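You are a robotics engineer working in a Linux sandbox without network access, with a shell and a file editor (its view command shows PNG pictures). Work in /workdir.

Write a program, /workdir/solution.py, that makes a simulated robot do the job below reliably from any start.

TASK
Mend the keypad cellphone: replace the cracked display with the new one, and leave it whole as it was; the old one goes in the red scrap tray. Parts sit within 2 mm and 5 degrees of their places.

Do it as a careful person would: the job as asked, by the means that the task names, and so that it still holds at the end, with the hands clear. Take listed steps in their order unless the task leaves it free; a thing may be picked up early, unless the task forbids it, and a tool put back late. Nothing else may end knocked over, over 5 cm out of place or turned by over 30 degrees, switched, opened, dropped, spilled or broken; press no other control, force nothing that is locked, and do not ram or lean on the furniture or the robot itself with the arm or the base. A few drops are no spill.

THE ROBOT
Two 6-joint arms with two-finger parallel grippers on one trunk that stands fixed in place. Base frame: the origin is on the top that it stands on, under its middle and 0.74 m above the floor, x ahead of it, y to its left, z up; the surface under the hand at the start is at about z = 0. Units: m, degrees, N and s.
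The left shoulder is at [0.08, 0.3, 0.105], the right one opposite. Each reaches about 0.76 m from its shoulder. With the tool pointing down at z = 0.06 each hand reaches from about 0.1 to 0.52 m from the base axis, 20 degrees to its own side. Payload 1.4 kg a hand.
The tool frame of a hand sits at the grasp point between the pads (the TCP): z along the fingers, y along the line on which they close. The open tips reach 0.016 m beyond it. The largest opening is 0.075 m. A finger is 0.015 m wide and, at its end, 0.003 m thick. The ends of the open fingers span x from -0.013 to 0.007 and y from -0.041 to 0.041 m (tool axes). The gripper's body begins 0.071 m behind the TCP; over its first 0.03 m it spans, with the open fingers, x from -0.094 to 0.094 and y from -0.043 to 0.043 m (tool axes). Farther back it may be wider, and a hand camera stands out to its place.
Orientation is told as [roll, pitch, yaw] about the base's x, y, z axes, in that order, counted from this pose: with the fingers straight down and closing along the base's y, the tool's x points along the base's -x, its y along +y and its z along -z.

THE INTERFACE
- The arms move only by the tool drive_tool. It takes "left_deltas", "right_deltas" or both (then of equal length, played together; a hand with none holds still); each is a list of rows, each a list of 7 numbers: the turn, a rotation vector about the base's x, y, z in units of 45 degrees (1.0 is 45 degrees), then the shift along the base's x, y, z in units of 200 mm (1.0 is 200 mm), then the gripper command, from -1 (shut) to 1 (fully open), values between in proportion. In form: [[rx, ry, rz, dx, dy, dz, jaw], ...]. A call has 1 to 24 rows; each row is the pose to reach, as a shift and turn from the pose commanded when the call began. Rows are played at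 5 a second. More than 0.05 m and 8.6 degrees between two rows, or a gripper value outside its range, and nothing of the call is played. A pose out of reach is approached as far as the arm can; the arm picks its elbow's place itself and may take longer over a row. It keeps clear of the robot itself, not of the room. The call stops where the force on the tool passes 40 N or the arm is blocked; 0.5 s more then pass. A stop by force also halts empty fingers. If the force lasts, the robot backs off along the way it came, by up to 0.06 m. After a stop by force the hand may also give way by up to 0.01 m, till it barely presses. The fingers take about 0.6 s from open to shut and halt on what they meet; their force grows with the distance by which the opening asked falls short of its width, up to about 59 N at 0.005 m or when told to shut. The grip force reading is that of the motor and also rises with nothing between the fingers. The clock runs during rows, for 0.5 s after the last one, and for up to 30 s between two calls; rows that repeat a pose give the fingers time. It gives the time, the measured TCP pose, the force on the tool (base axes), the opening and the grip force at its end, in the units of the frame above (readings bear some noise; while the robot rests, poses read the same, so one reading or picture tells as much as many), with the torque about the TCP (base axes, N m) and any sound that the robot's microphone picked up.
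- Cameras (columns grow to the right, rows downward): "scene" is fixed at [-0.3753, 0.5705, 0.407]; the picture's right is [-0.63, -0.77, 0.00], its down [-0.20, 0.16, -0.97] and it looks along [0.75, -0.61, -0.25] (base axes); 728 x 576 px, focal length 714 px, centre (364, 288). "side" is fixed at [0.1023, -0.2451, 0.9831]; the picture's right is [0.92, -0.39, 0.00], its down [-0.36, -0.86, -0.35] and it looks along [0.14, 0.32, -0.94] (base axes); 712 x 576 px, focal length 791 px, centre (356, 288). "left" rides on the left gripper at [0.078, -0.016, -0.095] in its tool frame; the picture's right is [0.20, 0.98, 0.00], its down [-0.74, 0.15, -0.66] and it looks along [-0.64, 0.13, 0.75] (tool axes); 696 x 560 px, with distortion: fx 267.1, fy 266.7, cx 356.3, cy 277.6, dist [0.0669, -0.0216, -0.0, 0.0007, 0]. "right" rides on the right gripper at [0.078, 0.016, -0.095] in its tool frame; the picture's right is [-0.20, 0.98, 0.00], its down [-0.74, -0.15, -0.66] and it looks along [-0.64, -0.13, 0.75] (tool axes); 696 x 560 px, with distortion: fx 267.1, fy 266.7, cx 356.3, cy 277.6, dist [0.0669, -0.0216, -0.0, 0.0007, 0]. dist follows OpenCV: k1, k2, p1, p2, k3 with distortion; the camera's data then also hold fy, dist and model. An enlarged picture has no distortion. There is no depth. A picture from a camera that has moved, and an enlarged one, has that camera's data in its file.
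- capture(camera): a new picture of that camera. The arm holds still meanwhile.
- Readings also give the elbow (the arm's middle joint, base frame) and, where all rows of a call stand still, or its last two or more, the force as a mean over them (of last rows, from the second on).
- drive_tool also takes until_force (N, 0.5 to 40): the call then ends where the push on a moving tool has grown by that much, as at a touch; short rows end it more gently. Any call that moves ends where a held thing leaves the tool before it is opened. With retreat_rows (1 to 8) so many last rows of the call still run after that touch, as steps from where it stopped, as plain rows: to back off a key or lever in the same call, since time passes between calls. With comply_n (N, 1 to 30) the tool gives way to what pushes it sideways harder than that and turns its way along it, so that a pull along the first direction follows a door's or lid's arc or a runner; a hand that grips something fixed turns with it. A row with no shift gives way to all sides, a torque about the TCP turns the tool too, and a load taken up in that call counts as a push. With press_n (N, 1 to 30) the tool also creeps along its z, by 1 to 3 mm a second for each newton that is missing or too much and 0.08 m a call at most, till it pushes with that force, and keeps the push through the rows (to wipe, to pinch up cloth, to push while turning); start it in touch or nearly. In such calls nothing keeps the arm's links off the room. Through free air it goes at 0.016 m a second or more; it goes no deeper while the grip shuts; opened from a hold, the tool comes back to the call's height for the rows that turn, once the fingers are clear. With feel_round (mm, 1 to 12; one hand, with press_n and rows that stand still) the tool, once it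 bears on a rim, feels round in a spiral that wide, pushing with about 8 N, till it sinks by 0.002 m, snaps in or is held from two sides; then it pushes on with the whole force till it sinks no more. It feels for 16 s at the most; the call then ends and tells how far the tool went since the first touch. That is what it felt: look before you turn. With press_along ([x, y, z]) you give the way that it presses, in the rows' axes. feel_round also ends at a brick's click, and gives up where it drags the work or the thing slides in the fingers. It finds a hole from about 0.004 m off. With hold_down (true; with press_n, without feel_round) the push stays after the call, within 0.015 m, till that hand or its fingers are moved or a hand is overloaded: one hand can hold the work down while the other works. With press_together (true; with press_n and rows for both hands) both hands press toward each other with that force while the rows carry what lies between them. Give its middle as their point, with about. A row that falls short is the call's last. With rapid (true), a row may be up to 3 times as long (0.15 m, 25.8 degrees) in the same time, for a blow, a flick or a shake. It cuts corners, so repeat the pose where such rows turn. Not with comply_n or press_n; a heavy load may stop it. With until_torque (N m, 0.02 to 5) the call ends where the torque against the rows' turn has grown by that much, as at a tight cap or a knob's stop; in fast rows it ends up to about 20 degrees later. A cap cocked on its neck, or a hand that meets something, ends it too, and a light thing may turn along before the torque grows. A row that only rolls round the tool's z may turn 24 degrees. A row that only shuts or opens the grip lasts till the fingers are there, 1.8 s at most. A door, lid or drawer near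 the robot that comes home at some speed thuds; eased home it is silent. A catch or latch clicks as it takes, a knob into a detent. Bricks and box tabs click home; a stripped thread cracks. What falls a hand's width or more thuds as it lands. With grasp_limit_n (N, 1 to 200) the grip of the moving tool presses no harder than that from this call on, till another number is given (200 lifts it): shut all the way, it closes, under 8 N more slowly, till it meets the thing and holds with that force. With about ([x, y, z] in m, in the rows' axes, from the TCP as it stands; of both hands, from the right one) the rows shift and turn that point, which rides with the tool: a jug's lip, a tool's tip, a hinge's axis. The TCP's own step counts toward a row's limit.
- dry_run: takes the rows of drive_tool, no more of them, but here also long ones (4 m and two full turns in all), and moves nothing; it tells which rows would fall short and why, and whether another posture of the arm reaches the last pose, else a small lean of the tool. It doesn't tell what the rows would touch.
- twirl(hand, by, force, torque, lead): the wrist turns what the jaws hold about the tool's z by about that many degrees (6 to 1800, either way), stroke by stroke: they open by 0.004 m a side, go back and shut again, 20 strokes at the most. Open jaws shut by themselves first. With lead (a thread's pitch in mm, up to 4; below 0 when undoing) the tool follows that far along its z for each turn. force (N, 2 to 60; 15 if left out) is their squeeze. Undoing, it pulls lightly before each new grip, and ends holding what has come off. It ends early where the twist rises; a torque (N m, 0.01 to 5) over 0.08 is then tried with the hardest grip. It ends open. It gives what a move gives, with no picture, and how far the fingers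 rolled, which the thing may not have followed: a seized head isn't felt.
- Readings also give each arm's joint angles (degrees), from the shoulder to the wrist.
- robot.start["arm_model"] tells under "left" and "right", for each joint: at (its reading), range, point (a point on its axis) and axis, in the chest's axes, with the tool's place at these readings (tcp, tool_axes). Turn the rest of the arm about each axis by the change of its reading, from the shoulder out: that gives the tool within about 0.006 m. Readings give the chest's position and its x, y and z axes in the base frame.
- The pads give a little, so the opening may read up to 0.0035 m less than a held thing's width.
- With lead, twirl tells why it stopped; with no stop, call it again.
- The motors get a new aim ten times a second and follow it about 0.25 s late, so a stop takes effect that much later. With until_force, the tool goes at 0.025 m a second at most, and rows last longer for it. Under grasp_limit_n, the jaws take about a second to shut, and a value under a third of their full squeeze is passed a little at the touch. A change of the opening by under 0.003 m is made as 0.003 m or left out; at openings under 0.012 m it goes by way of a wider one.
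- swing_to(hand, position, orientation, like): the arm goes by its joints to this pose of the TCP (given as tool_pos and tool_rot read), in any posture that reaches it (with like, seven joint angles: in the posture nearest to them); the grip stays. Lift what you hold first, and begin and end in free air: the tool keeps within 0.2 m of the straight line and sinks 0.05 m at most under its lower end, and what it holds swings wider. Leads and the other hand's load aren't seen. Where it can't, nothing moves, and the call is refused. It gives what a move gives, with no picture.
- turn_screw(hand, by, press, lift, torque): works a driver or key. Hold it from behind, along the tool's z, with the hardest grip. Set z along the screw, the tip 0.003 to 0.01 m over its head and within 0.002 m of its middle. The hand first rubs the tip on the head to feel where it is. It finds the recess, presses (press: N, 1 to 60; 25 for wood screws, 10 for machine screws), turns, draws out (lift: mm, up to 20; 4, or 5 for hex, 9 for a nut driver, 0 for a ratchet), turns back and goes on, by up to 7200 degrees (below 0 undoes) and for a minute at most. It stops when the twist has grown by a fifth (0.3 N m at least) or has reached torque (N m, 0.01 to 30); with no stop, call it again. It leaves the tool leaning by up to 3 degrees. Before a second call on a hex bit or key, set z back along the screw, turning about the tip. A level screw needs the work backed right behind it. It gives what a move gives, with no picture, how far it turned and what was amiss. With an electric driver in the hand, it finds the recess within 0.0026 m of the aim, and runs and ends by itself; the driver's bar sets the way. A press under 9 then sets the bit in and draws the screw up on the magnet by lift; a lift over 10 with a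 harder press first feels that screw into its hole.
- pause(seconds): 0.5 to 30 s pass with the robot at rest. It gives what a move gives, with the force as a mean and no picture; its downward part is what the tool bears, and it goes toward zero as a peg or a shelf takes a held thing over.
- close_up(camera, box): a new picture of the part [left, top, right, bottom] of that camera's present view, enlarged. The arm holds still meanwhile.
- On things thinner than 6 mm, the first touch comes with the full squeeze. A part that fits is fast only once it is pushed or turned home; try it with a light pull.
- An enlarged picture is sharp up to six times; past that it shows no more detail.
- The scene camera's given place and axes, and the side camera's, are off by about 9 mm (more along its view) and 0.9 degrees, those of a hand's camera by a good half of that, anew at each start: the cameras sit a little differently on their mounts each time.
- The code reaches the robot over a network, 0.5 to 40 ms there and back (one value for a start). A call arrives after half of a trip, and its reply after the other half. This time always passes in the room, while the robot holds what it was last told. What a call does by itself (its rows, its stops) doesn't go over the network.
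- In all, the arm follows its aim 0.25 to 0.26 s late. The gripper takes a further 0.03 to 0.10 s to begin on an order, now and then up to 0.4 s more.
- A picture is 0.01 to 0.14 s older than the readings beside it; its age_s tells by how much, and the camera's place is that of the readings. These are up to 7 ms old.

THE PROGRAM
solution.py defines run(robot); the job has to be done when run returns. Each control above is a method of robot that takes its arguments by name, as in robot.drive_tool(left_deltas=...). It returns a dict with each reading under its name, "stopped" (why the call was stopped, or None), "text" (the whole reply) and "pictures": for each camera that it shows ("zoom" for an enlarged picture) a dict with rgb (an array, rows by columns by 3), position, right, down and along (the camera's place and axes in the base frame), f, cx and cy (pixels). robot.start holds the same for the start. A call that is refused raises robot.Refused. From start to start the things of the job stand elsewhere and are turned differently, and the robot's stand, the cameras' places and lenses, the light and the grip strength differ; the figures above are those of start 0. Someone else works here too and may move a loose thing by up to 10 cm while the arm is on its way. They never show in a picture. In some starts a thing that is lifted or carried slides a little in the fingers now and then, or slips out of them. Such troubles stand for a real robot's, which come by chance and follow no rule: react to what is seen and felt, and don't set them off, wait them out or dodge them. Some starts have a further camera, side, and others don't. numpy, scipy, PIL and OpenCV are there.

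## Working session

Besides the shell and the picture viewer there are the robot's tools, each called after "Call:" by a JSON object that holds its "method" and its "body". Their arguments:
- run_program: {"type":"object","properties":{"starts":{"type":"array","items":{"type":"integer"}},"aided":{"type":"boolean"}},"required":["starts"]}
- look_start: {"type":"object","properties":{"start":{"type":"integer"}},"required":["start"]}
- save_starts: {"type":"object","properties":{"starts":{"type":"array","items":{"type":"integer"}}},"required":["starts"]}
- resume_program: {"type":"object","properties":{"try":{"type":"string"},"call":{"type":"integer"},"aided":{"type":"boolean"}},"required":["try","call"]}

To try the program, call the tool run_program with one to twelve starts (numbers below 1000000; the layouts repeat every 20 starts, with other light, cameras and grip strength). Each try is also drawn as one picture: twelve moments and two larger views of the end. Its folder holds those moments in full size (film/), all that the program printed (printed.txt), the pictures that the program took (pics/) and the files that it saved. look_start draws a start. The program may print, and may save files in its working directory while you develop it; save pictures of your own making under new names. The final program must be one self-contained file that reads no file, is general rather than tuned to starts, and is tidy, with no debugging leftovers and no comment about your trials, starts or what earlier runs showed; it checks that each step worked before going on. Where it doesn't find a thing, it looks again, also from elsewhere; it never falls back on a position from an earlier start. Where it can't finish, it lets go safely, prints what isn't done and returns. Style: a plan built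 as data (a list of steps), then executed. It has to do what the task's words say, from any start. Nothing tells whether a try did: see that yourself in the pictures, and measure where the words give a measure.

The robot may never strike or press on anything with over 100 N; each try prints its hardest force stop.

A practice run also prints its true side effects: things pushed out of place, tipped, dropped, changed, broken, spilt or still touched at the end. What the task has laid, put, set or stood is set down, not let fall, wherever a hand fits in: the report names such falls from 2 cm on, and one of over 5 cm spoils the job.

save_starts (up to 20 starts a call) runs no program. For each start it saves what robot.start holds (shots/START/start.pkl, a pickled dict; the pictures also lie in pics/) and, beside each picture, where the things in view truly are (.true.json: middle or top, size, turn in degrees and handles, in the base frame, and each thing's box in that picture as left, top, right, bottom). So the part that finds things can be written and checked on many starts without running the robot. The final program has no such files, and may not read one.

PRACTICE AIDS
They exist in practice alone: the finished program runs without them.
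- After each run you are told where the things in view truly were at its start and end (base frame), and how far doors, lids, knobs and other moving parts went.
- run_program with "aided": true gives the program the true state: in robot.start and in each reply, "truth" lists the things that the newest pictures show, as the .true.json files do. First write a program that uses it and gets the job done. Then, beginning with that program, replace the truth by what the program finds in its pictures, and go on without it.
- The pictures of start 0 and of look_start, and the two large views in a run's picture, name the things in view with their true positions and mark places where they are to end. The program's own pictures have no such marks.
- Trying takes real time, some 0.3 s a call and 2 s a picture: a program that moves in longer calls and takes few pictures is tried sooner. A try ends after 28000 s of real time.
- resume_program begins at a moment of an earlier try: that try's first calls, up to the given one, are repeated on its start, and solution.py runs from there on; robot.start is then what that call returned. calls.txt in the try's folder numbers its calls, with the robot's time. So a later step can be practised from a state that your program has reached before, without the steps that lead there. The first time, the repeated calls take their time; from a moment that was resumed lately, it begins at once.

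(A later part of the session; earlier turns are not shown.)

```bash
cd /workdir && awk '$1>=384 && $1<=397' runs/027_start79/log.txt | sed 's/truth.*\(red back cover[^;]*\).*/truth \1/' | cut -c1-180 | sed 's/stopped in row/row/; s/(left hand).*//' | grep -v "search q"; python3 - <<'E'
import glob,collections,re
C=collections.Counter()
for d in sorted(glob.glob('/workdir/runs/02[3-7]*')):
    n=None; prev=''
    for l in open(d+'/log.txt'):
        w=l.split()
        if len(w)<3: continue
        if w[1]=='--' and w[2]=='grasp': n=0; name=w[4]
        if n is not None and w[1] in 'lr' and w[2].startswith('2x[0.00') and prev.startswith('10x'): n+=1
        if w[1] in 'lr': prev=w[2]
        if n is not None and w[1] in ('HOLD','!!'): C[name,n]+=1; n=None
print(sorted(C.items()))
E
```

```text
 384    l 10x[-0.44 0.37 -0.20 -0.11 0.22 -0.02]  SEAT [-0.34 0.67 6.58 0.09 -0.09 0.34] F [0.4, -2.1, 1.1] gap 46.7  
 385   track q385 phone 0.82/213 moved [0.24 -0.18 -0.21 0.10 0.11 0.02] at [357.22 90.37 -0.21 0.10 0.11 -93.69] 0.1s
 385 MISS back cover [-0.62 0.91 6.79 0.00 -0.18 0.31] hold [-0.12 0.24 -0.53 -0.73 -0.14 0.22]
 386    l 10x[-0.72 -0.41 0.01 0.13 -0.01 -0.22]  SEAT [-0.11 -0.66 5.19 -0.01 0.10 -0.11] F [1.4, -2.1, 0.5] gap 46.7  
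 387   track q387 phone 0.82/193 moved [0.24 -0.03 0.80 -0.06 -0.14 -0.02] at [357.07 90.03 0.80 -0.06 -0.14 -93.70] 0.1s
 387 MISS back cover [-0.27 -0.68 4.38 0.04 0.22 -0.10] hold [-0.11 0.25 -0.52 -0.72 -0.12 0.22]
 388    l 10x[0.47 -0.13 2.08 -0.15 0.03 0.04]  SEAT [0.06 0.17 8.38 -0.15 -0.07 0.12] F [0.4, -0.1, 1.4] gap 46.7  
 389   track q389 phone 0.82/247 moved [-0.21 0.07 -0.58 0.01 0.07 -0.00] at [357.21 90.36 -0.58 0.01 0.07 -93.71] 0.1s
 389 MISS back cover [0.21 0.14 8.96 -0.18 -0.11 0.15] hold [-0.11 0.22 -0.52 -0.70 -0.15 0.20]
 390    l 20x[0.00 0.00 -14.96 0.00 0.00 0.00] {'until_force': 5} SEAT [0.00 0.26 1.56 -0.09 -0.11 0.15] F [-0.4, 0.1, 2.3] gap 46.7 row 14 
 391    l 20x[0.00 0.00 -14.96 0.00 0.00 0.00] {'until_force': 5} SEAT [0.51 -0.28 1.56 0.01 -0.01 0.04] F [-1.1, 1.5, 1.5] gap 46.7 row 8 
 392   track q392 phone 0.83/188 moved [0.63 0.03 -1.45 0.80 0.42 0.04] at [357.18 89.66 -1.45 0.80 0.42 -93.66] 0.1s
 392 MISS back cover [-0.37 0.18 3.02 -0.77 -0.42 0.00] hold [-0.12 0.21 -0.53 -0.71 -0.16 0.20]
 393    l 15x[0.00 0.00 0.00 0.00 0.00 0.00] {'press_n': 25, 'press_along': [0, 0, -1]} SEAT [-2.45 -1.76 -2.08 -0.78 -0.43 0.00] F [1.1, -2.6, 25.0] gap 46.7  ['heard: snap']
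 394    l 3x[0.00 0.00 0.00 0.00 0.00 0.00]  T [357.10 90.40 38.29 -1.49 -0.68 -93.51] F [-0.5, -0.2, 1.9] gap 59.8  
 395    l 7x[-1.23 0.87 18.00 0.00 0.00 0.00]  T [356.30 91.10 51.69 -1.59 -0.69 -93.51] F [-0.7, 1.0, -2.3] gap 59.8  
 395 -- seated back cover t=588.2
 396   track q396 back cover 0.95/162 moved [-0.58 0.14 3.28 -0.60 -0.57 0.03] at [356.60 89.89 34.48 -0.60 -0.57 -93.60] 0.0s
 396   track q396 phone 0.60/205 moved [-0.47 0.76 0.67 -0.67 1.55 0.68] at [357.21 89.74 0.67 -0.67 1.55 -92.95] 0.1s
 396 SEATED back cover False [-1.04 -1.01 2.59 0.08 -2.11 -0.68]
 396 !! Trouble('the back cover is not in its seat')
 396 truth red back cover [355.0, 110.0, 35.0] -90.0 0
 396 == recover  t=588.2
 397    l 5x[0.00 0.00 28.31 -0.00 0.00 -0.00]  T [356.10 91.00 79.49 -1.59 -0.58 -93.52] F [-0.4, 0.1, -1.3] gap 59.8  
 397 truth red back cover [355.0, 110.0, 35.0] -90.0 0
 397 == put_in back cover t=589.9
 397 -- pick_up back cover left t=589.9
 397 -- grasp left back cover back cover t=589.9
[(('back', 0), 109), (('battery', 0), 107), (('board', 0), 113), (('chassis', 0), 109), (('cracked', 0), 109), (('cracked', 1), 3), (('cracked', 22), 1), (('cracked', 23), 2), (('new', 0), 55)]
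```

```bash
cd /workdir && ls && wc -l src/* && cat src/a_geometry.py src/e_things.py
```

```text
__pycache__
dev
pics
runs
shots
solution.py
src
start0
v
   88 src/a_geometry.py
  207 src/b_shapes.py
  168 src/c_vision.py
  250 src/d_arm.py
   62 src/e_things.py
  435 src/f_job.py
 1210 total
"""Replace the cracked display of a keypad phone that lies face down in a vice.

Lengths are in millimetres and angles in degrees.  Each hand finds things with its own camera, by
fitting edge models to its pictures, and looks again as it comes near, because the arm's readings
are off by an amount that changes with its posture.  The left hand works on the phone; what it
cannot reach is passed to or from the right hand by way of the bench.
"""
import contextlib
import copy
import functools
import itertools
from dataclasses import dataclass

import cv2
import numpy as np
from scipy.spatial import ConvexHull
from scipy.spatial.transform import Rotation

norm = np.linalg.norm


class Trouble(Exception):
    """A step did not have the effect that it should."""


class Lost(Trouble):
    """A thing is not where it should be."""

    def __init__(self, thing, how="is not where it was"):
        super().__init__(f"the {thing.name} {how}")
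        self.thing = thing


# ---------------------------------------------------------------------------------- rigid motions

def pose(x=0.0, y=0.0, z=0.0, roll=0.0, pitch=0.0, yaw=0.0):
    frame = np.eye(4)
    frame[:3, :3] = Rotation.from_euler("xyz", [roll, pitch, yaw], degrees=True).as_matrix()
    frame[:3, 3] = x, y, z
    return frame


def inv(frame):
    return np.linalg.inv(frame)


def apply(frame, points):
    return np.asarray(points, float) @ frame[:3, :3].T + frame[:3, 3]


def twist(motion):
    """The frame for a shift and a rotation vector."""
    frame = np.eye(4)
    frame[:3, :3] = Rotation.from_rotvec(motion[3:], degrees=True).as_matrix()
    frame[:3, 3] = motion[:3]
    return frame


def offset(goal, now=np.eye(4)):
    """The shift and rotation vector, in the outer axes, that take one frame to another."""
    turn = Rotation.from_matrix(goal[:3, :3] @ now[:3, :3].T).as_rotvec(degrees=True)
    return np.r_[goal[:3, 3] - now[:3, 3], turn]


def rigid(axes, origin):
    """The frame with these (rounded) axes."""
    frame = np.eye(4)
    frame[:3, :3] = Rotation.from_matrix(np.transpose(axes)).as_matrix()
    frame[:3, 3] = origin
    return frame


def heading(frame):
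    return np.degrees(np.arctan2(frame[1, 0], frame[0, 0]))


def on_bench(frame):
    return pose(*frame[:2, 3], yaw=heading(frame))


def wrap(angle):
    return (angle + 180) % 360 - 180


DOWN = pose(pitch=180)  # the tool's axes when it points down with no yaw
HALF_TURN = pose(yaw=180)


# ----------------------------------------------------------------------------------------- things

@dataclass(eq=False)
class Thing:
    """Something on the bench; its frame is in the middle of its underside, as last seen."""
    name: str
    shape: Shape
    size: tuple
    frame: np.ndarray = None
    turn: float = 180  # how far it can be turned either way before it looks the same again
    sure: float = 0.72  # the share of its edges by which it is known from afar

    def note(self, frame):
        turned = self.frame is not None and abs(wrap(heading(frame) - heading(self.frame))) > self.turn
        self.frame = frame @ HALF_TURN if turned else frame


@dataclass(eq=False)
class Part(Thing):
    """A part of the phone; the board is too thin at its edges, and is held by a metal can on it."""
    seat: np.ndarray = None  # its frame in the phone
    width: float = 0  # between the faces that it is held by
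    along: float = 0  # how far from its middle those are
    shallow: bool = False  # they are so low that the fingers must touch down beside them
    tips: tuple = None  # how low and how high above its underside the fingers may end
    room: tuple = (7, 12)  # how much wider than that the fingers open to take it, and to leave it
    squeeze: float = 200
    guides: float = 5.3  # how far above its seat it meets what guides it
    hollow: float = 0  # how far it sinks over the ribs
    clicks: bool = False

    def grip(self, turn=0, lean=0):
        """The tool's frame in the part's; it is high, because the hand sinks a little as it shuts."""
        return pose(self.along, 0, self.tips[1] - 0.9, pitch=lean, yaw=turn) @ pose(z=TIPS) @ DOWN

    def grips(self):
        """Every grip, the upright ones first; the others gain some reach."""
        return [self.grip(turn, lean) for lean in (0, 4, -4, 8, -8, 12, -12) for turn in (0, 180)]


def phone_parts():
    """The parts in the phone, from the shell upward, and the new display."""
    screen = dict(size=(44, 35, 3.9), seat=pose(18, 0, 23), width=35, tips=(-1.4, 2.3), squeeze=20, guides=2.3)
    return [
        Part("cracked display", display(new=False), room=(6, 10), **screen),
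        Part("board", board(), (107.7, 42.7, 2.7), seat=pose(z=27), width=18, along=-17, shallow=True, tips=(-1, 2.1),
             squeeze=20, guides=3.7),
        Part("chassis", chassis(), (112, 47, 12.6), seat=pose(z=24.1), width=47, tips=(0.3, 4), guides=3.7, clicks=True),
        Part("battery", battery(), (53, 34, 5.3), seat=pose(2.5, 0, 31.2), width=34, tips=(-1, 3)),
        Part("back cover", cover(), (113, 48, 7.2), seat=pose(z=31.2), width=48, tips=(0.3, 3.8), hollow=6, clicks=True),
    ], Part("new display", display(new=True), room=(6, 3.3), **screen)


def clearance(frame, size, other, other_size):
    """The gap between the ground plans of two boxes, along the axis that parts them most."""
    gaps = []
    for first, first_size, second, second_size in ((frame, size, other, other_size), (other, other_size, frame, size)):
        corners = apply(inv(first) @ second, cuboid(second_size))[:, :2]
        gaps += [*np.maximum(corners.min(0), -corners.max(0)) - np.divide(first_size[:2], 2)]
    return max(gaps)
```

```bash
cd /workdir && cat src/f_job.py
```

```text
# ----------------------------------------------------------------------------------------- skills

# How far a thing may be from where it is expected: shifts along and turns about its axes.
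ROUGH, CLOSE = (10, 10, 10, 4, 4, 8), (3, 3, 3, 1.5, 1.5, 2)
SEEN = 0.5  # the share of its edges by which a thing is known where it is expected
BEARINGS = {"left": (5, -25, -55, -75, 35, 60), "right": (5, 30, 55, 75, -20)}


class Repair:
    """The arms, what is known of the bench, and the skills that the plan is made of."""

    def __init__(self, robot):
        self.troubles = Trouble, robot.Refused
        self.arms = self.left, self.right = Arm(robot, "left"), Arm(robot, "right")
        inside, self.new = phone_parts()
        self.parts = {part.name: part for part in (*inside, self.new)}
        self.phone = Thing("phone", vice(), (188, 88, 40), sure=0.6)
        self.assemble(inside)
        self.ribs = Thing("ribbed rest", ribbed_rest(), (150, 220, RIB_TOP), turn=90)
        self.tray = Thing("scrap tray", scrap_tray(), (130, 100, 25), turn=90)
        self.stand = Thing("spare part's rest", spare_rest(), (80, 70, 16), turn=90, sure=0.8)
        self.fixtures = [self.phone, self.ribs, self.tray, self.stand]

    def assemble(self, parts):
        """Keep which parts are in the phone, and what it looks like with them."""
        self.inside = parts
        self.phone.shape = sum((part.shape.placed(part.seat) for part in parts), vice())

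    def use(self, arm):
        """Clear the bench for one arm."""
        for other in self.arms:
            if other is not arm:
                other.park()
        return arm

    def holder(self, part):
        return next((arm for arm in self.arms if arm.part is part), None)

    # Looking

    def view(self, arm, thing, margin):
        """A close view of a thing; it also tells anew how the hand holds its part."""
        points = apply(thing.frame, cuboid(thing.size, margin))
        if not arm.part:
            return arm.look(points)
        held = arm.tool @ arm.hold
        view = arm.look(np.r_[points, apply(held, cuboid(arm.part.size, 6))])
        fit = view.search(arm.part.shape, held, 12, CLOSE, turn=30, count=2)
        if fit.share < SEEN:
            raise Lost(arm.part, "is not seen in the hand")
        arm.hold = inv(arm.tool) @ fit.frame
        return view.behind(arm.part.shape.placed(fit.frame))

    def note(self, arm, thing, fit):
        """Keep where a thing was seen; a fixture also shows the arm where the bench is."""
        thing.note(arm.level(fit.frame) if thing in self.fixtures and fit.share > thing.sure else fit.frame)

    def sight(self, arm, thing, span=0, turn=None):
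        """Note where a thing is that lies within a span of where it was; a fixture is not expected to have turned."""
        view = self.view(arm, thing, span + 5)
        if span:
            fit = view.search(thing.shape, thing.frame, span, ROUGH, turn or (15 if thing in self.fixtures else thing.turn))
        else:
            fit = view.track(thing.shape, thing.frame, CLOSE)
        if fit.share < SEEN or fit.count < 20:
            raise Lost(thing)
        self.note(arm, thing, fit)

    def spot(self, arm, thing):
        """The best fit of a thing in a whole picture, checked in an enlarged one."""
        whole, bench = arm.look(), on_bench(arm.tool @ DOWN)
        heights = (0,) if thing in self.fixtures else (0, 14, 28)
        fit = max((whole.search(thing.shape, bench @ pose(z=z), 200, ROUGH, thing.turn) for z in heights),
                  key=lambda fit: fit.merit)
        if fit.share > 0.25:
            fit = arm.look(apply(fit.frame, cuboid(thing.size, 20))).search(thing.shape, fit.frame, 15, ROUGH, thing.turn)
        return fit if -35 < fit.frame[2, 3] < 60 and fit.frame[2, 2] > 0.87 and fit.count > 40 else Fit(None, 0, 0)

    def find(self, thing, arms, first=()):
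        """Look for a thing from one viewpoint after another, until it shows itself clearly."""
        sightings = []
        for arm, bearing in (*first, *((arm, bearing) for arm in arms for bearing in BEARINGS[arm.side])):
            self.use(arm).overlook(bearing)
            sightings.append((arm, self.spot(arm, thing)))
            if sightings[-1][1].share > thing.sure:
                break
        arm, fit = max(sightings, key=lambda sighting: sighting[1].share)
        if fit.share < thing.sure - 0.08:
            raise Trouble(f"the {thing.name} is not found")
        self.note(arm, thing, fit)

    def find_again(self, thing):
        """Look for a thing around where it was, and then over the whole bench."""
        near = min(self.arms, key=lambda arm: norm(arm.tool[:2, 3] - thing.frame[:2, 3]))
        bearings = near.polar(thing.frame)[0] + np.array([0, -25, 25])
        self.find(thing, self.arms, [(near, bearing) for bearing in bearings if near.outward * bearing > -80])

    def calibrate(self):
        for arm in self.arms:
            arm.calibrate()

    def inspect(self, arm, thing, span):
        """Look at a thing from as near above it as the hand can get."""
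        bearing, radius = arm.polar(thing.frame)
        self.use(arm).overlook(bearing, min(radius, 410))
        self.sight(arm, thing, span, thing.turn)

    def survey(self):
        """Find the fixtures, and bring the arms' readings into line at one that both can see."""
        left, right = self.arms
        self.find(self.tray, [right])
        self.find(self.stand, [right])
        self.inspect(right, self.stand, span=40)
        as_right_reads = self.stand.frame[:3, 3]
        self.find(self.ribs, [left])
        self.find(self.phone, [left])
        cover = self.inside[-1]  # it tells the phone's ends apart better than the vice does
        cover.frame = self.phone.frame @ cover.seat
        self.inspect(left, cover, span=30)
        self.phone.frame = cover.frame @ inv(cover.seat)
        self.inspect(left, self.stand, span=80)
        shift = (self.stand.frame[:3, 3] - as_right_reads) * (1, 1, 0)
        right.shift, self.tray.frame = right.shift + shift, pose(*shift) @ self.tray.frame
        self.new.frame = self.stand.frame @ pose(z=PEDESTAL_TOP)
        with contextlib.suppress(Lost):  # if it is gone, it is looked for when it is needed
            self.sight(left, self.new, span=20)

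    # Places

    def clear(self, part, spot, gap):
        """Whether there is room for a part and the fingers beside it, short of the leaflet and off the mast."""
        room = (part.size[0], part.size[1] + 30, 0)
        corners = apply(spot, cuboid(room))
        loose = [other for other in self.parts.values() if other is not part and other not in self.inside]
        return (corners[:, 0].max() < self.phone.frame[0, 3] + 50 and corners[:, 0].min() > 100
                and norm(spot[:2, 3]) > 170
                and all(clearance(spot, room, thing.frame, thing.size) > gap for thing in self.fixtures + loose))

    @staticmethod
    def handy(arm, tool):
        return arm.polar(tool)[1] > 170 and arm.reaches(pose(z=25) @ tool, margin=8)

    def suits(self, part, arm, grip, headroom=6):
        """Whether a hand can work with a grip; the left must reach the seat, its camera over the keypad end."""
        misses = [offset(grip @ pose(z=TIPS), part.grip(turn) @ pose(z=TIPS))
                  for turn in ((0,) if arm is self.left else (0, 180))]
        return (any((abs(miss) < (6, 4, 4, 6, 16, 6)).all() for miss in misses)
                and (arm is self.right or arm.reaches(pose(z=headroom) @ self.phone.frame @ part.seat @ grip)))

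    def good_grips(self, part, arm):
        grips = [grip for grip in part.grips() if self.suits(part, arm, grip, headroom=20)]
        if not grips:
            raise Trouble("the phone is out of reach")
        return grips

    def free_spot(self, giver, taker):
        """A clear place on the bench where one hand can lay its part and the other can take it.

        The middle of the bench is best kept for passing parts from hand to hand.
        """
        part, yaw, grips = giver.part, heading(self.phone.frame), self.good_grips(giver.part, taker)[:2]
        middle = np.mean([giver.chain.foot, taker.chain.foot], 0) + (200, 0)
        spots = [(norm(middle - (x, y)) + abs(turn) / 3, x, y, turn) for x in range(120, 400, 10)
                 for y in range(-560, 570, 10) for turn in (0, 45, -45, 90, -90, 135, -135, 180)]
        for gap, (_, x, y, turn) in itertools.product((18, 8), sorted(spots)):
            spot = pose(x, y, yaw=yaw + turn)
            if (self.clear(part, spot, gap) and self.handy(giver, spot @ inv(giver.hold))
                    and any(self.handy(taker, spot @ grip) for grip in grips)):
                return spot
        raise Trouble(f"there is no free place for the {part.name}")

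    # Taking

    def close_in(self, arm, thing, tool, height):
        """Bring the hand to a height above a pose in a thing's frame, looking on the way."""
        self.use(arm).travel(thing.frame @ tool)
        self.sight(arm, thing, span=60)
        if not arm.reaches(thing.frame @ tool):
            raise Trouble(f"the {thing.name} is out of the {arm.side} hand's reach")
        arm.travel(thing.frame @ tool)
        arm.move(thing.frame @ pose(z=height) @ tool)
        self.sight(arm, thing, span=10)

    def grasp(self, arm, part, grip, thing, place):
        """Shut the fingers on a part that lies at a place in a thing's frame."""
        self.use(arm).rise()
        opening = arm.opening = part.width + part.room[0]

        def miss():
            return offset(inv(thing.frame @ place) @ arm.tool @ pose(z=TIPS), grip @ pose(z=TIPS))

        self.close_in(arm, thing, place @ grip, 16)
        height = 6
        for _ in range(24):
            borne = arm.approach(thing.frame @ place @ pose(z=height) @ grip)
            self.sight(arm, thing)
            x, y, z, *turn = miss()
            if abs(x) > 1.5 or abs(y) > part.room[0] / 4 or norm(turn) > 1.3:
                height = 6 if borne else height
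                continue
            if part.shallow:
                low = arm.touch(z + 6)
            else:
                height, low = 0, -0.9 < z < (part.size[2] - part.tips[1] if borne else 0.9)
            if not low:
                continue
            arm.jaws(0, sink=1.2 * part.shallow, grasp_limit_n=part.squeeze)
            good = abs(arm.gap + 1 - part.width) < 1.5 and miss()[2] > part.tips[0] - part.tips[1] + 0.9
            empty = arm.gap < part.width - 6
            if good or empty:
                part.frame = thing.frame @ place
                self.assemble([other for other in self.inside if other is not part])
            if good:
                arm.part, arm.hold = part, inv(arm.tool) @ part.frame
                return
            arm.jaws(opening)
            if empty:
                raise Lost(part, "was not between the fingers")
        raise Trouble(f"the {part.name} cannot be gripped well")

    def lift(self, arm):
        arm.lift(16)
        arm.part.frame = arm.tool @ arm.hold
        self.view(arm, arm.part, 6)

    def take_out(self, part):
        self.grasp(self.left, part, self.good_grips(part, self.left)[0], self.phone, part.seat)
        self.lift(self.left)

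    def pick_up(self, part, wanted):
        """Take a part from where it lies: with the wanted hand and grip if that can be, or else with any."""
        ways = [(wanted, grip) for grip in self.good_grips(part, wanted)]
        ways += [(arm, grip) for grip in part.grips() for arm in sorted(self.arms, key=lambda arm: arm.polar(part.frame)[1])]
        for arm, grip in ways:
            if arm.reaches(pose(z=16) @ part.frame @ grip, margin=5):
                self.grasp(arm, part, grip, part, np.eye(4))
                return self.lift(arm)
        raise Trouble(f"the {part.name} lies out of reach")

    def obtain(self, part, wanted):
        """Get a part into a hand, from wherever it is."""
        for _ in range(8):
            holder = self.holder(part)
            if holder is wanted and self.suits(part, holder, inv(holder.hold)):
                return
            if holder:
                self.lay(holder, wanted)
            elif part in self.inside:
                self.take_out(part)
            else:
                self.pick_up(part, wanted)
        raise Trouble(f"the {part.name} cannot be brought to the {wanted.side} hand")

    # Leaving

    @staticmethod
    def release(arm, room):
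        part, arm.part = arm.part, None
        part.frame = arm.tool @ arm.hold
        arm.jaws(part.width + room)
        arm.lift(18)

    def set_down(self, arm):
        part = arm.part
        if not arm.touch(70):
            raise Trouble(f"the {part.name} meets nothing to stand on")
        arm.glide([2 * UP] * 2)  # the fingers would drag what they press on
        self.release(arm, 12)
        self.sight(arm, part, span=10)

    def lay(self, arm, taker):
        """Lay the held part on the bench, within a hand's reach."""
        tool = self.free_spot(arm, taker) @ inv(arm.hold)
        self.use(arm).travel(tool)
        arm.move(pose(z=15) @ tool)
        self.set_down(arm)

    def lay_on(self, arm, support, place):
        """Lay the held part at a place in the frame of a support."""
        self.close_in(arm, support, place @ inv(arm.hold), 30)
        arm.move(support.frame @ pose(z=8) @ place @ inv(arm.hold))
        support.shape.solids += arm.part.shape.placed(place).solids  # from now on it hides some of the support
        self.set_down(arm)

    def put_aside(self, part, rank=None):
        """Lay a part on the row of ribs with this rank from the farthest, or else on the bench."""
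        arm = self.left
        self.obtain(part, arm)
        if rank is not None:
            row = sorted(RIB_ROWS, key=lambda y: -arm.polar(self.ribs.frame @ pose(y=y))[1])[rank]
            for yaw in (0, 180):
                place = pose(0, row, RIB_TOP - part.hollow, yaw=yaw)
                if self.handy(arm, self.ribs.frame @ place @ inv(arm.hold)):
                    return self.lay_on(arm, self.ribs, place)
        self.lay(arm, arm)

    def in_tray(self, part):
        if part in self.inside or self.holder(part):
            return False
        x, y, z = apply(inv(self.tray.frame), part.frame[:3, 3])
        return abs(x) < 50 and abs(y) < 38 and z < 15

    def discard(self, part):
        if self.in_tray(part):
            return
        places = [pose(x, y, TRAY_FLOOR, yaw=yaw) for x, y in ((0, 0), *slab(50, 20)) for yaw in (0, 180)]

        def within_reach(arm, grip):
            return [place for place in places if self.handy(arm, self.tray.frame @ place @ grip)]

        arm = self.left if within_reach(self.left, part.grip()) else self.right
        self.obtain(part, arm)
        self.lay_on(arm, self.tray, (within_reach(arm, inv(arm.hold)) or places)[0])
        if not self.in_tray(part):
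            raise Trouble(f"the {part.name} is not in the tray")

    # Fitting

    def misfit(self, part):
        """How far the ends of the held part are to the side of its seat, and how far it is above it."""
        self.sight(self.left, self.phone)
        x, y, z, _, _, yaw = offset(inv(self.phone.frame @ part.seat) @ self.left.tool @ self.left.hold)
        return np.hypot(x, abs(y) + np.radians(abs(yaw)) * part.size[0] / 3), z

    def guide_in(self, part):
        """Line the held part up over its seat and lower it, again and again until its guides take it."""
        arm, phone = self.left, self.phone
        self.close_in(arm, phone, part.seat @ inv(arm.hold), part.guides + 10)
        for attempt in range(30):
            if not self.suits(part, arm, inv(arm.hold)):
                raise Trouble(f"the {part.name} has shifted in the fingers")
            slack = 0.03 * attempt
            arm.approach(phone.frame @ pose(z=max(part.guides, arm.overhang()) + 1.5) @ part.seat @ inv(arm.hold))
            aside, height = self.misfit(part)
            if aside < 0.6 + slack:
                arm.touch(height + 6)
                aside, height = self.misfit(part)
                on_fingers = height < arm.overhang() + 0.8 + slack and aside < 0.6 + slack  # it can go no lower
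                if on_fingers or height < (0.55 + slack) * part.guides:
                    return
        raise Trouble(f"the {part.name} does not go into its seat")

    def seated(self, part):
        """Whether a part that has been let go lies in its seat."""
        view = self.view(self.left, self.phone, 5)
        fit = view.track(part.shape, self.phone.frame @ part.seat, CLOSE)
        base = view.behind(part.shape.placed(fit.frame)).track(self.phone.shape, self.phone.frame, CLOSE)
        if min(fit.share, base.share) < SEEN:
            raise Lost(part)
        part.frame, self.phone.frame = fit.frame, base.frame
        corners = cuboid(part.size)[::2]
        off = apply(inv(base.frame @ part.seat) @ fit.frame, corners) - corners
        return norm(off[:, :2], axis=1).max() < 1.8 and off[:, 2].max() < 0.7 * part.guides

    def put_in(self, part):
        arm = self.left
        self.obtain(part, arm)
        self.guide_in(part)
        arm.sounds = ""
        if part.clicks:
            arm.drive(np.zeros((15, 6)), press_n=25, press_along=[0, 0, -1])
        self.release(arm, part.room[1])
        if not self.seated(part):
            raise Trouble(f"the {part.name} is not in its seat")
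        if part.clicks and arm.sounds.rfind("snap") <= arm.sounds.rfind("pop"):
            raise Trouble(f"the {part.name} did not click home")
        self.assemble([*self.inside, part])

    # Ending

    def withdraw(self):
        for arm in self.arms:
            arm.park()

    def recover(self, trouble):
        """Get the hands off the bench, and look for what went missing."""
        for arm in self.arms:
            arm.rise()
        if isinstance(trouble, Lost):
            holder = self.holder(trouble.thing)
            if holder:
                self.lay(holder, holder)
            else:
                self.find_again(trouble.thing)

    def carry_out(self, skill, *details):
        """Do a step, starting it afresh when something goes wrong; give the last trouble if it stays undone."""
        trouble = None
        for _ in range(7):
            try:
                if trouble:
                    self.recover(trouble)
                getattr(self, skill)(*(self.parts.get(detail, detail) for detail in details))
                return None
            except self.troubles as caught:
                trouble = caught
        return trouble

    def give_up(self):
        """Put down what is held, on a free place or else where it is, and get the hands clear."""
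        for arm in self.arms:
            for put_down in (functools.partial(self.lay, taker=arm), self.set_down):
                with contextlib.suppress(*self.troubles):
                    if arm.part:
                        put_down(arm)
        with contextlib.suppress(*self.troubles):
            self.withdraw()


PLAN = [
    ("calibrate",),
    ("survey",),
    ("put_aside", "back cover", 0),
    ("put_aside", "battery", 2),
    ("put_aside", "chassis"),
    ("put_aside", "board", 1),
    ("discard", "cracked display"),
    ("put_in", "new display"),
    ("put_in", "board"),
    ("put_in", "chassis"),
    ("put_in", "battery"),
    ("put_in", "back cover"),
    ("withdraw",),
]


def run(robot):
    repair = Repair(robot)
    for done, step in enumerate(PLAN):
        trouble = repair.carry_out(*step)
        if trouble:
            repair.give_up()
            print(f"Stopped: {trouble}. Not done:", ", ".join(" ".join(rest[:2]) for rest in PLAN[done:]))
            return
    print("The new display is in, the phone is whole again, and the cracked display lies in the scrap tray.")
```

```bash
cd /workdir && cat src/d_arm.py; cat dev/debug.py; cat dev/mk.sh
```

```text
# ------------------------------------------------------------------------------------------- arms

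TIPS = 16  # from the grasp point to the ends of the fingers
WIDE = 75
STIFFNESS = 5  # newtons to the millimetre by which the aim lies below what the hand touches
UP = np.array([0, 0, 1, 0, 0, 0])
# Rows of (height, roll) by which the tool comes down on a pose.  They free each joint and stop it
# from the same side every time, so that its friction always leaves about the same lag.
SWING = ((6, 0.75), (10, 1.5), (10, 1.5), (8, 0.75), (6, 0), (4, 0), (2.5, 0), (1, 0), (0, 0), (0, 0))
PLAY = np.array([0.9, 0.9, 1.5, 0.3, 0.3, 0.3])  # misses under this are partly chance


class Chain:
    """Kinematics of one arm, from the robot's own description of it."""

    def __init__(self, model, chest):
        live = [i for i, axis in enumerate(model["axis"]) if any(axis)]
        self.zero, axes, points, self.range = (np.array(model[key])[live] for key in ("at", "axis", "point", "range"))
        self.axes = axes / norm(axes, axis=1)[:, None]
        self.points = (points + chest) * 1000
        self.tool = rigid(model["tool_axes"], np.add(model["tcp"], chest) * 1000)

    @property
    def foot(self):
        return self.points[0, :2]

    def forward(self, joints):
        """The tool's frame and its change per degree of each joint."""
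        frame, axes, points = np.eye(4), [], []
        for axis, point, angle in zip(self.axes, self.points, joints - self.zero):
            axes.append(frame[:3, :3] @ axis)
            points.append(apply(frame, point))
            link = np.eye(4)
            link[:3, :3] = cv2.Rodrigues(axis * np.radians(angle))[0]
            link[:3, 3] = point - link[:3, :3] @ point
            frame = frame @ link
        frame = frame @ self.tool
        sweep = np.radians(np.cross(axes, frame[:3, 3] - points))
        return frame, np.c_[sweep, axes].T

    def polar(self, frame):
        """Bearing, radius and height of a frame about the arm's foot, and its roll, pitch and yaw there."""
        x, y = frame[:2, 3] - self.foot
        bearing = np.degrees(np.arctan2(y, x))
        yaw, pitch, roll = Rotation.from_matrix((pose(yaw=-bearing) @ frame)[:3, :3]).as_euler("zyx", degrees=True)
        return np.array([bearing, np.hypot(x, y), frame[2, 3], roll, pitch, yaw])

    def frame(self, bearing, radius, z, roll=0, pitch=0, yaw=0):
        return pose(*self.foot, yaw=bearing) @ pose(radius, 0, z, roll=roll) @ pose(pitch=pitch) @ pose(yaw=yaw)

    def tilted(self, frame, turn):
        """A frame turned in its place by a rotation vector whose axes swing with the arm."""
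        axis = apply(pose(yaw=self.polar(frame)[0]), turn)
        return twist(np.r_[frame[:3, 3], axis]) @ pose(*-frame[:3, 3]) @ frame

    def reaches(self, goal, margin):
        """Whether the tool can take a pose in which it points about downward."""
        bearing, *_, yaw = self.polar(goal @ DOWN)
        joints = np.array([bearing, 15, 100, 65, 90, yaw])
        joints[[0, 5]] *= np.sign(self.axes[[0, 5], 2])
        for _ in range(25):
            frame, slope = self.forward(joints)
            step = np.linalg.solve(slope, offset(goal, frame))
            joints = joints + step / max(1, abs(step).max() / 20)
            if abs(step).max() < 0.01:
                return all((joints > self.range[:, 0] + margin) & (joints < self.range[:, 1] - margin))
        return False

    def leaned(self, goal):
        """The goal, with the tool leaning outward by as much as it takes to reach it."""
        place = self.polar(goal @ DOWN)
        for lean in range(35):
            leaning = self.frame(*place - (0, 0, 0, 0, lean, 0)) @ DOWN
            if self.reaches(leaning, margin=1):
                return leaning
        raise Trouble("a place is out of the arm's reach")


class Arm:
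    """An arm with its gripper and its camera, and the part that it holds."""

    def __init__(self, robot, side):
        self.robot, self.side = robot, side
        self.chain = Chain(robot.start["arm_model"][side], robot.start["chest position"])
        self.outward = np.sign(self.chain.foot[1])
        self.opening, self.part, self.hold, self.sounds = WIDE, None, None, ""
        self.shift, self.tilt = np.zeros((2, 3))  # what has to be added to its readings
        self.read(robot.start)
        picture = robot.start["pictures"][side]
        self.lens = {key: picture[key] for key in ("f", "cx", "cy", "dist")}
        self.size = np.array(picture["rgb"].shape[1::-1])
        camera = rigid([picture[axis] for axis in ("right", "down", "along")], np.multiply(picture["position"], 1000))
        self.mount = inv(self.tool) @ camera

    def read(self, reply):
        self.reading = pose(*np.multiply(reply[self.side + "_tool_pos"], 1000), *reply[self.side + "_tool_rot"]) @ DOWN
        self.gap = reply[self.side + "_finger_gap"] * 1000
        self.load = reply[self.side + "_contact_force"][2]
        self.sounds += "".join(line for line in reply["text"].splitlines() if "heard" in line)

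    def corrected(self, reading):
        return pose(*self.shift) @ self.chain.tilted(reading, self.tilt)

    def as_read(self, frame):
        return self.chain.tilted(pose(*-self.shift) @ frame, -self.tilt)

    @property
    def tool(self):
        return self.corrected(self.reading)

    def level(self, frame):
        """Correct the readings by the frame of a thing that stands on the bench, and return it corrected."""
        seen = inv(self.tool) @ frame
        if abs(inv(seen)[2, 3] - self.reading[2, 3]) > 15:  # the readings are never that far off: it was seen amiss
            return on_bench(frame)
        turn = np.degrees(np.cross(frame[:3, 2], (0, 0, 1)))
        self.tilt = self.tilt + apply(pose(yaw=-self.polar(self.tool)[0]), turn)
        self.shift = self.shift - (0, 0, (self.tool @ seen)[2, 3])
        return self.tool @ seen

    def polar(self, frame):
        """The bearing and the radius of a frame about the arm's foot."""
        return self.chain.polar(self.as_read(frame))[:2]

    def reaches(self, goal, margin=4):
        return self.chain.reaches(self.as_read(goal), margin)

    def radial(self):
        """The level direction from the arm's foot to the tool."""
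        return pose(yaw=self.polar(self.tool)[0])[:3, 0]

    def overhang(self):
        """How far the fingers reach below the underside of the part that they hold."""
        return -apply(inv(self.hold), [(x, y, TIPS) for x, y in slab(12, self.gap + 4)])[:, 2].min()

    def drive(self, motions, **options):
        """Play shifts and turns, each counted from the present aim; tell why the call was stopped, if it was."""
        rows = [[*(motion[3:] / 45), *(motion[:3] / 200), 2 * self.opening / WIDE - 1] for motion in motions]
        reply = self.robot.drive_tool(**{self.side + "_deltas": np.array(rows).tolist()}, **options)
        self.read(reply)
        if self.part and self.gap < self.part.width - 6:
            part, self.part = self.part, None
            part.frame = on_bench(self.tool @ self.hold)
            raise Lost(part, "slipped from the fingers")
        return reply["stopped"]

    def glide(self, motions):
        """Play motions that should meet nothing."""
        stopped = self.drive(motions)
        if stopped:
            raise Trouble(f"the {self.side} arm was {stopped}")

    def move(self, goal):
        """Go through free air, swinging about the foot."""
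        start, end = (self.chain.polar(frame @ DOWN) for frame in (self.reading, self.chain.leaned(self.as_read(goal))))
        sweep = np.radians(abs(end[0] - start[0])) * max(start[1], end[1])
        turn = norm([*(end - start)[3:5], (end - start)[[0, 5]].sum()])
        count = int(max(np.hypot(sweep, norm((end - start)[1:3])) / 22, turn / 5, 2)) + 1
        shares = np.r_[np.linspace(0, 1, count + 1), 1, 1]
        path = [self.chain.frame(*start + (end - start) * share ** 2 * (3 - 2 * share)) @ DOWN for share in shares]
        for first in range(0, len(path) - 1, 24):
            self.glide([offset(frame, path[first]) for frame in path[first + 1:first + 25]])

    def approach(self, goal):
        """Come down on a pose nearby, as exactly as the arm can; tell whether something bears the hand first."""
        miss = offset(self.chain.leaned(self.as_read(goal)), self.reading)
        if norm(miss[:3]) > 25 or norm(miss[3:]) > 6:
            raise Trouble(f"the {self.side} hand is far from its goal")
        miss *= 1 - 0.5 / (1 + (miss / PLAY) ** 2)
        self.glide([miss + np.r_[0, 0, height, roll * self.radial()] for height, roll in SWING])
        borne = self.load > 7
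        if borne:
            self.glide([UP * self.load / STIFFNESS] * 2)
        return borne

    def lift(self, height):
        """Raise the hand straight up; friction would swing it outward as it starts."""
        goal, inward = pose(z=height) @ self.tool, -1.5 * self.radial()
        self.drive([UP * height * share + np.r_[inward * min(5 * share, 1), 0, 0, 0]
                    for share in (0.06, 0.12, 0.25, 0.4, 0.6, 0.85, 1)])
        if self.tool[2, 3] < goal[2, 3] - 6:  # it was stopped, or had been pressing down
            self.move(goal)

    def touch(self, depth, force=5):
        """Sink until something bears the hand; tell whether it does."""
        start, step = self.tool, -UP * min(depth, 25) / 20
        for _ in range(8):
            before = self.tool
            stopped = self.drive([step * row for row in range(1, 21)], until_force=force)
            if stopped and before[2, 3] - self.tool[2, 3] < 1.5:
                return True
            if not stopped and start[2, 3] - self.tool[2, 3] > depth - 3:
                break
        return False

    @property
    def cruising_height(self):
        """High enough to clear what is on the bench; a part is carried no higher than that."""
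        return 66 if self.part else 80

    def rise(self):
        if self.tool[2, 3] < self.cruising_height - 3:
            self.move(pose(z=self.cruising_height - self.tool[2, 3]) @ self.tool)

    def travel(self, goal):
        """Go to a pose, or to above it if it is low."""
        self.rise()
        self.move(pose(z=max(self.cruising_height - goal[2, 3], 0)) @ goal)

    def overlook(self, bearing, radius=270):
        """Go to where the camera looks down on the bench and across it."""
        self.travel(self.corrected(self.chain.frame(bearing, radius, 130, yaw=-60 * self.outward) @ DOWN))

    def park(self):
        if self.outward * self.polar(self.tool)[0] < 0 or self.tool[2, 3] < 110:
            self.overlook(10 * self.outward)

    def jaws(self, opening, sink=0, **options):
        self.opening = opening
        self.drive([-UP * sink] * 3, **options)

    def look(self, points=None):
        """A picture of the hand's camera: enlarged to these points, or else whole."""
        if points is None:
            picture = self.robot.capture(camera=self.side)["pictures"][self.side]
        else:
            local = apply(inv(self.tool @ self.mount), points)
            rays = local[:, :2] / np.maximum(local[:, 2:], 10)
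            rays *= 1 + self.lens["dist"][0] * np.minimum((rays ** 2).sum(1, keepdims=True), 1)
            pixels = rays * self.lens["f"] + (self.lens["cx"], self.lens["cy"])
            low = np.clip(pixels.min(0), 0, self.size - 60)
            corners = [int(edge) for edge in (*low, *np.clip(pixels.max(0), low + 60, self.size))]
            picture = self.robot.close_up(camera=self.side, box=corners)["pictures"]["zoom"]
        return View(picture, self.tool @ self.mount, gripper(round(self.gap, 1)).placed(self.tool))

    def calibrate(self):
        """Find how the camera sits on the hand, from a picture of the open fingers."""
        for bearing, radius in ((0, 270), (-15, 230), (15, 200)):
            self.move(self.chain.frame(bearing * self.outward, radius, 130) @ DOWN)
            view = self.look(apply(self.tool, cuboid((40, 110, 50), 4) - (5, 0, 32)))
            view.blinds = Shape()
            fits = (view.track(gripper(round(self.gap, 1)), self.tool @ pose(*shift), (6, 6, 6, 0.4, 0.4, 0.4), within=9)
                    for shift in itertools.product((0, 9, -9, 18, -18), (0, 7, -7), (0, 9, -9, 18, -18)))
            fit = max(fits, key=lambda fit: fit.merit)
            if fit.share > 0.8:
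                self.mount = inv(fit.frame) @ view.camera
                return
        raise Trouble(f"the {self.side} camera does not show the fingers clearly")




# ---- development only
import pickle, time, sys, traceback, os
np.set_printoptions(precision=2, suppress=True, linewidth=220)
_log = open('log.txt', 'w'); _D = dict(n=0, calls=0, depth=0, R=None, pic=None, truth=None, t=0); _fits = []
def six(T): return np.r_[T[:3, 3], Rotation.from_matrix(T[:3, :3]).as_euler('xyz', degrees=True)]
def f6(v): return '[' + ' '.join(f'{x:.2f}' for x in v) + ']'
def LOG(*a): print(f"{_D['calls']:4d}", *a, file=_log, flush=True)
def _name(shape):
    R = _D['R']
    for t in ([*R.parts.values(), *R.fixtures] if R else []):
        if t.shape is shape: return t.name
    return f'shape{len(shape.points)}'
class _Robot:
    def __init__(s, robot): s._r = robot; s.start = robot.start; s.Refused = robot.Refused
    def __getattr__(s, k):
        def call(**kw):
            r = getattr(s._r, k)(**kw); _D['calls'] += 1; _D['t'] = r.get('t', _D['t'])
            if r.get('truth'): _D['truth'] = r['truth']
            if k == 'drive_tool':
                side = 'left' if 'left_deltas' in kw else 'right'; rows = kw[side + '_deltas']; last = np.array(rows[-1])
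                R = _D['R']; T = pose(*np.multiply(r[side + '_tool_pos'], 1000), *r[side + '_tool_rot']); T = getattr(R, side).corrected(T) if R else T; rel = ''
                if R and R.phone.frame is not None:
                    arm = R.left if side == 'left' else R.right
                    if arm.part is not None and norm(T[:2, 3] - R.phone.frame[:2, 3]) < 40:
                        rel = 'SEAT ' + f6(six(inv(R.phone.frame @ arm.part.seat) @ T @ DOWN @ arm.hold))
                extra = [l for l in r['text'].split('\n') if l and not l.startswith(('left', 'right', 't:', 'chest', 'stops so far'))]
                LOG(f"   {side[0]} {len(rows)}x{f6(np.r_[last[3:6] * 200, last[:3] * 45])}", {a: b for a, b in kw.items() if 'deltas' not in a} or '', rel or 'T ' + f6(six(T)),
                    'F', r[side + '_contact_force'], f"gap {r[side + '_finger_gap'] * 1000:.1f}", (r['stopped'] or '').replace('the force on the tool changed by as much as until_force', 'touch')[:110], extra or '')
            elif 'pictures' in r and r['pictures']:
                p = list(r['pictures'].values())[0]; _D['pic'] = _D['calls']
                cv2.imwrite(f"q{_D['calls']:04d}.jpg", p['rgb'][:, :, ::-1], [cv2.IMWRITE_JPEG_QUALITY, 97, cv2.IMWRITE_JPEG_SAMPLING_FACTOR, cv2.IMWRITE_JPEG_SAMPLING_FACTOR_444])
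                _D['lens'] = {a: b for a, b in p.items() if a != 'rgb'}
            return r
        return call
def _wrap_fit(name):
    plain = getattr(View, name)
    def method(self, shape, guess, *a, **kw):
        _D['depth'] += 1; t0 = time.process_time()
        try: fit = plain(self, shape, guess, *a, **kw)
        finally: _D['depth'] -= 1
        if not _D['depth']:
            LOG(f"  {name} q{_D['pic']} {_name(shape)} {fit.share:.2f}/{fit.count} moved {f6(six(inv(guess) @ fit.frame))} at {f6(six(fit.frame))} {time.process_time() - t0:.1f}s")
            R = _D['R']
            _fits.append(dict(pic=_D['pic'], lens=_D['lens'], camera=self.camera, blinds=self.blinds.solids, name=_name(shape), shape=vars(shape), guess=guess, frame=fit.frame, share=fit.share, count=fit.count, kind=name, args=a, kw=kw,
                              step=_D.get('step'), inside=[p.name for p in R.inside], tools=[x.tool for x in R.arms], held=[x.part and x.part.name for x in R.arms]))
        return fit
    setattr(View, name, method)
_wrap_fit('track'); _wrap_fit('search')
def _state(R):
    return dict(arms=[{k: (v.name if isinstance(v, Thing) else v) for k, v in vars(a).items() if k not in ('robot', 'chain')} | {'chain': vars(a.chain)} for a in R.arms],
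                things={t.name: {k: v for k, v in vars(t).items() if k in ('frame', 'seat')} for t in [*R.parts.values(), *R.fixtures]}, inside=[p.name for p in R.inside])
def _restore(R, S):
    for a, d in zip(R.arms, S['arms']):
        vars(a.chain).update(d.pop('chain')); vars(a).update(d); a.part = R.parts.get(a.part)
    for t in [*R.parts.values(), *R.fixtures]: vars(t).update(S['things'][t.name])
    R.assemble([R.parts[n] for n in S['inside']])
def _wrap_skill(name):
    plain = getattr(Repair, name)
    def method(self, *a, **kw):
        top = not _D.get('in'); _D['in'] = _D.get('in', 0) + 1; _D['R'] = self
        text = name + ' ' + ' '.join(getattr(x, 'name', getattr(x, 'side', '')) for x in a if not isinstance(x, np.ndarray))
        if top: _D['step'] = text; pickle.dump(_state(self), open(f"state{_D['calls']}.pkl", 'wb'))
        LOG('==' if top else '--', text, f"t={_D['t']}")
        try: return plain(self, *a, **kw)
        except Trouble as e:
            if not getattr(e, 'told', 0): e.told = 1; LOG('!!', repr(e)); print(_D['calls'], _D['step'], '!!', e)
            raise
        finally:
            _D['in'] -= 1
            if top and _D['truth']: LOG('truth', '; '.join(f"{t['name']} {(np.array(t['centre']) * 1000).round(1).tolist()} {t.get('yaw')} {t.get('tilt')}" for t in _D['truth'] if t['name'] not in ('leaflet', 'scrap')))
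    setattr(Repair, name, method)
for _n in vars(Repair).copy():
    if not _n.startswith('_') and _n not in ('assemble', 'carry_out', 'view', 'sight', 'clear', 'handy', 'good_grips', 'note', 'use', 'suits', 'spot', 'holder', 'release', 'in_tray', 'misfit', 'close_in', 'lift', 'obtain', 'set_down'): _wrap_skill(_n)
_misfit = Repair.misfit
def _m(self, part):
    r = _misfit(self, part); LOG('MISS', part.name, f6(offset(inv(self.phone.frame @ part.seat) @ self.left.tool @ self.left.hold)), 'hold', f6(offset(inv(self.left.hold), part.grip()))); return r
Repair.misfit = _m
_seated = Repair.seated
def _s(self, part):
    r = _seated(self, part); LOG('SEATED', part.name, r, f6(offset(inv(self.phone.frame @ part.seat) @ part.frame))); return r
Repair.seated = _s
_lift = Repair.lift
def _l(self, arm):
    _lift(self, arm); LOG('HOLD', arm.part.name, f6(offset(inv(arm.hold), arm.part.grip())), 'tilt', f6(arm.tilt), 'shift', f6(arm.shift))
Repair.lift = _l
_run = run
def run(robot):
    t0 = time.process_time()
    try:
        RESUME = globals().get('RESUME')
        if RESUME:
            S = pickle.load(open(RESUME[0], 'rb')); _D['calls'] = int(RESUME[0].split('state')[-1][:-4])
            robot.start = {**pickle.load(open('/workdir/shots/0/start.pkl', 'rb')), **{k: v for k, v in robot.start.items() if k != 'pictures'}}
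            init = Repair.__init__
            def again(self, r): init(self, r); _restore(self, S)
            Repair.__init__ = again; del PLAN[:RESUME[1]]
        _run(_Robot(robot))
    except Exception as e:
        LOG(traceback.format_exc()); print('FAILED', _D['calls'], _D.get('step'), repr(e))
    pickle.dump(_fits, open('fits.pkl', 'wb')); print(f"calls {_D['calls']} t {_D['t']} cpu {time.process_time() - t0:.0f}")
#!/bin/bash
cd /workdir; cat src/[a-y]_*.py dev/debug.py "$@" > solution.py; python3 -m py_compile solution.py && wc -l solution.py
```

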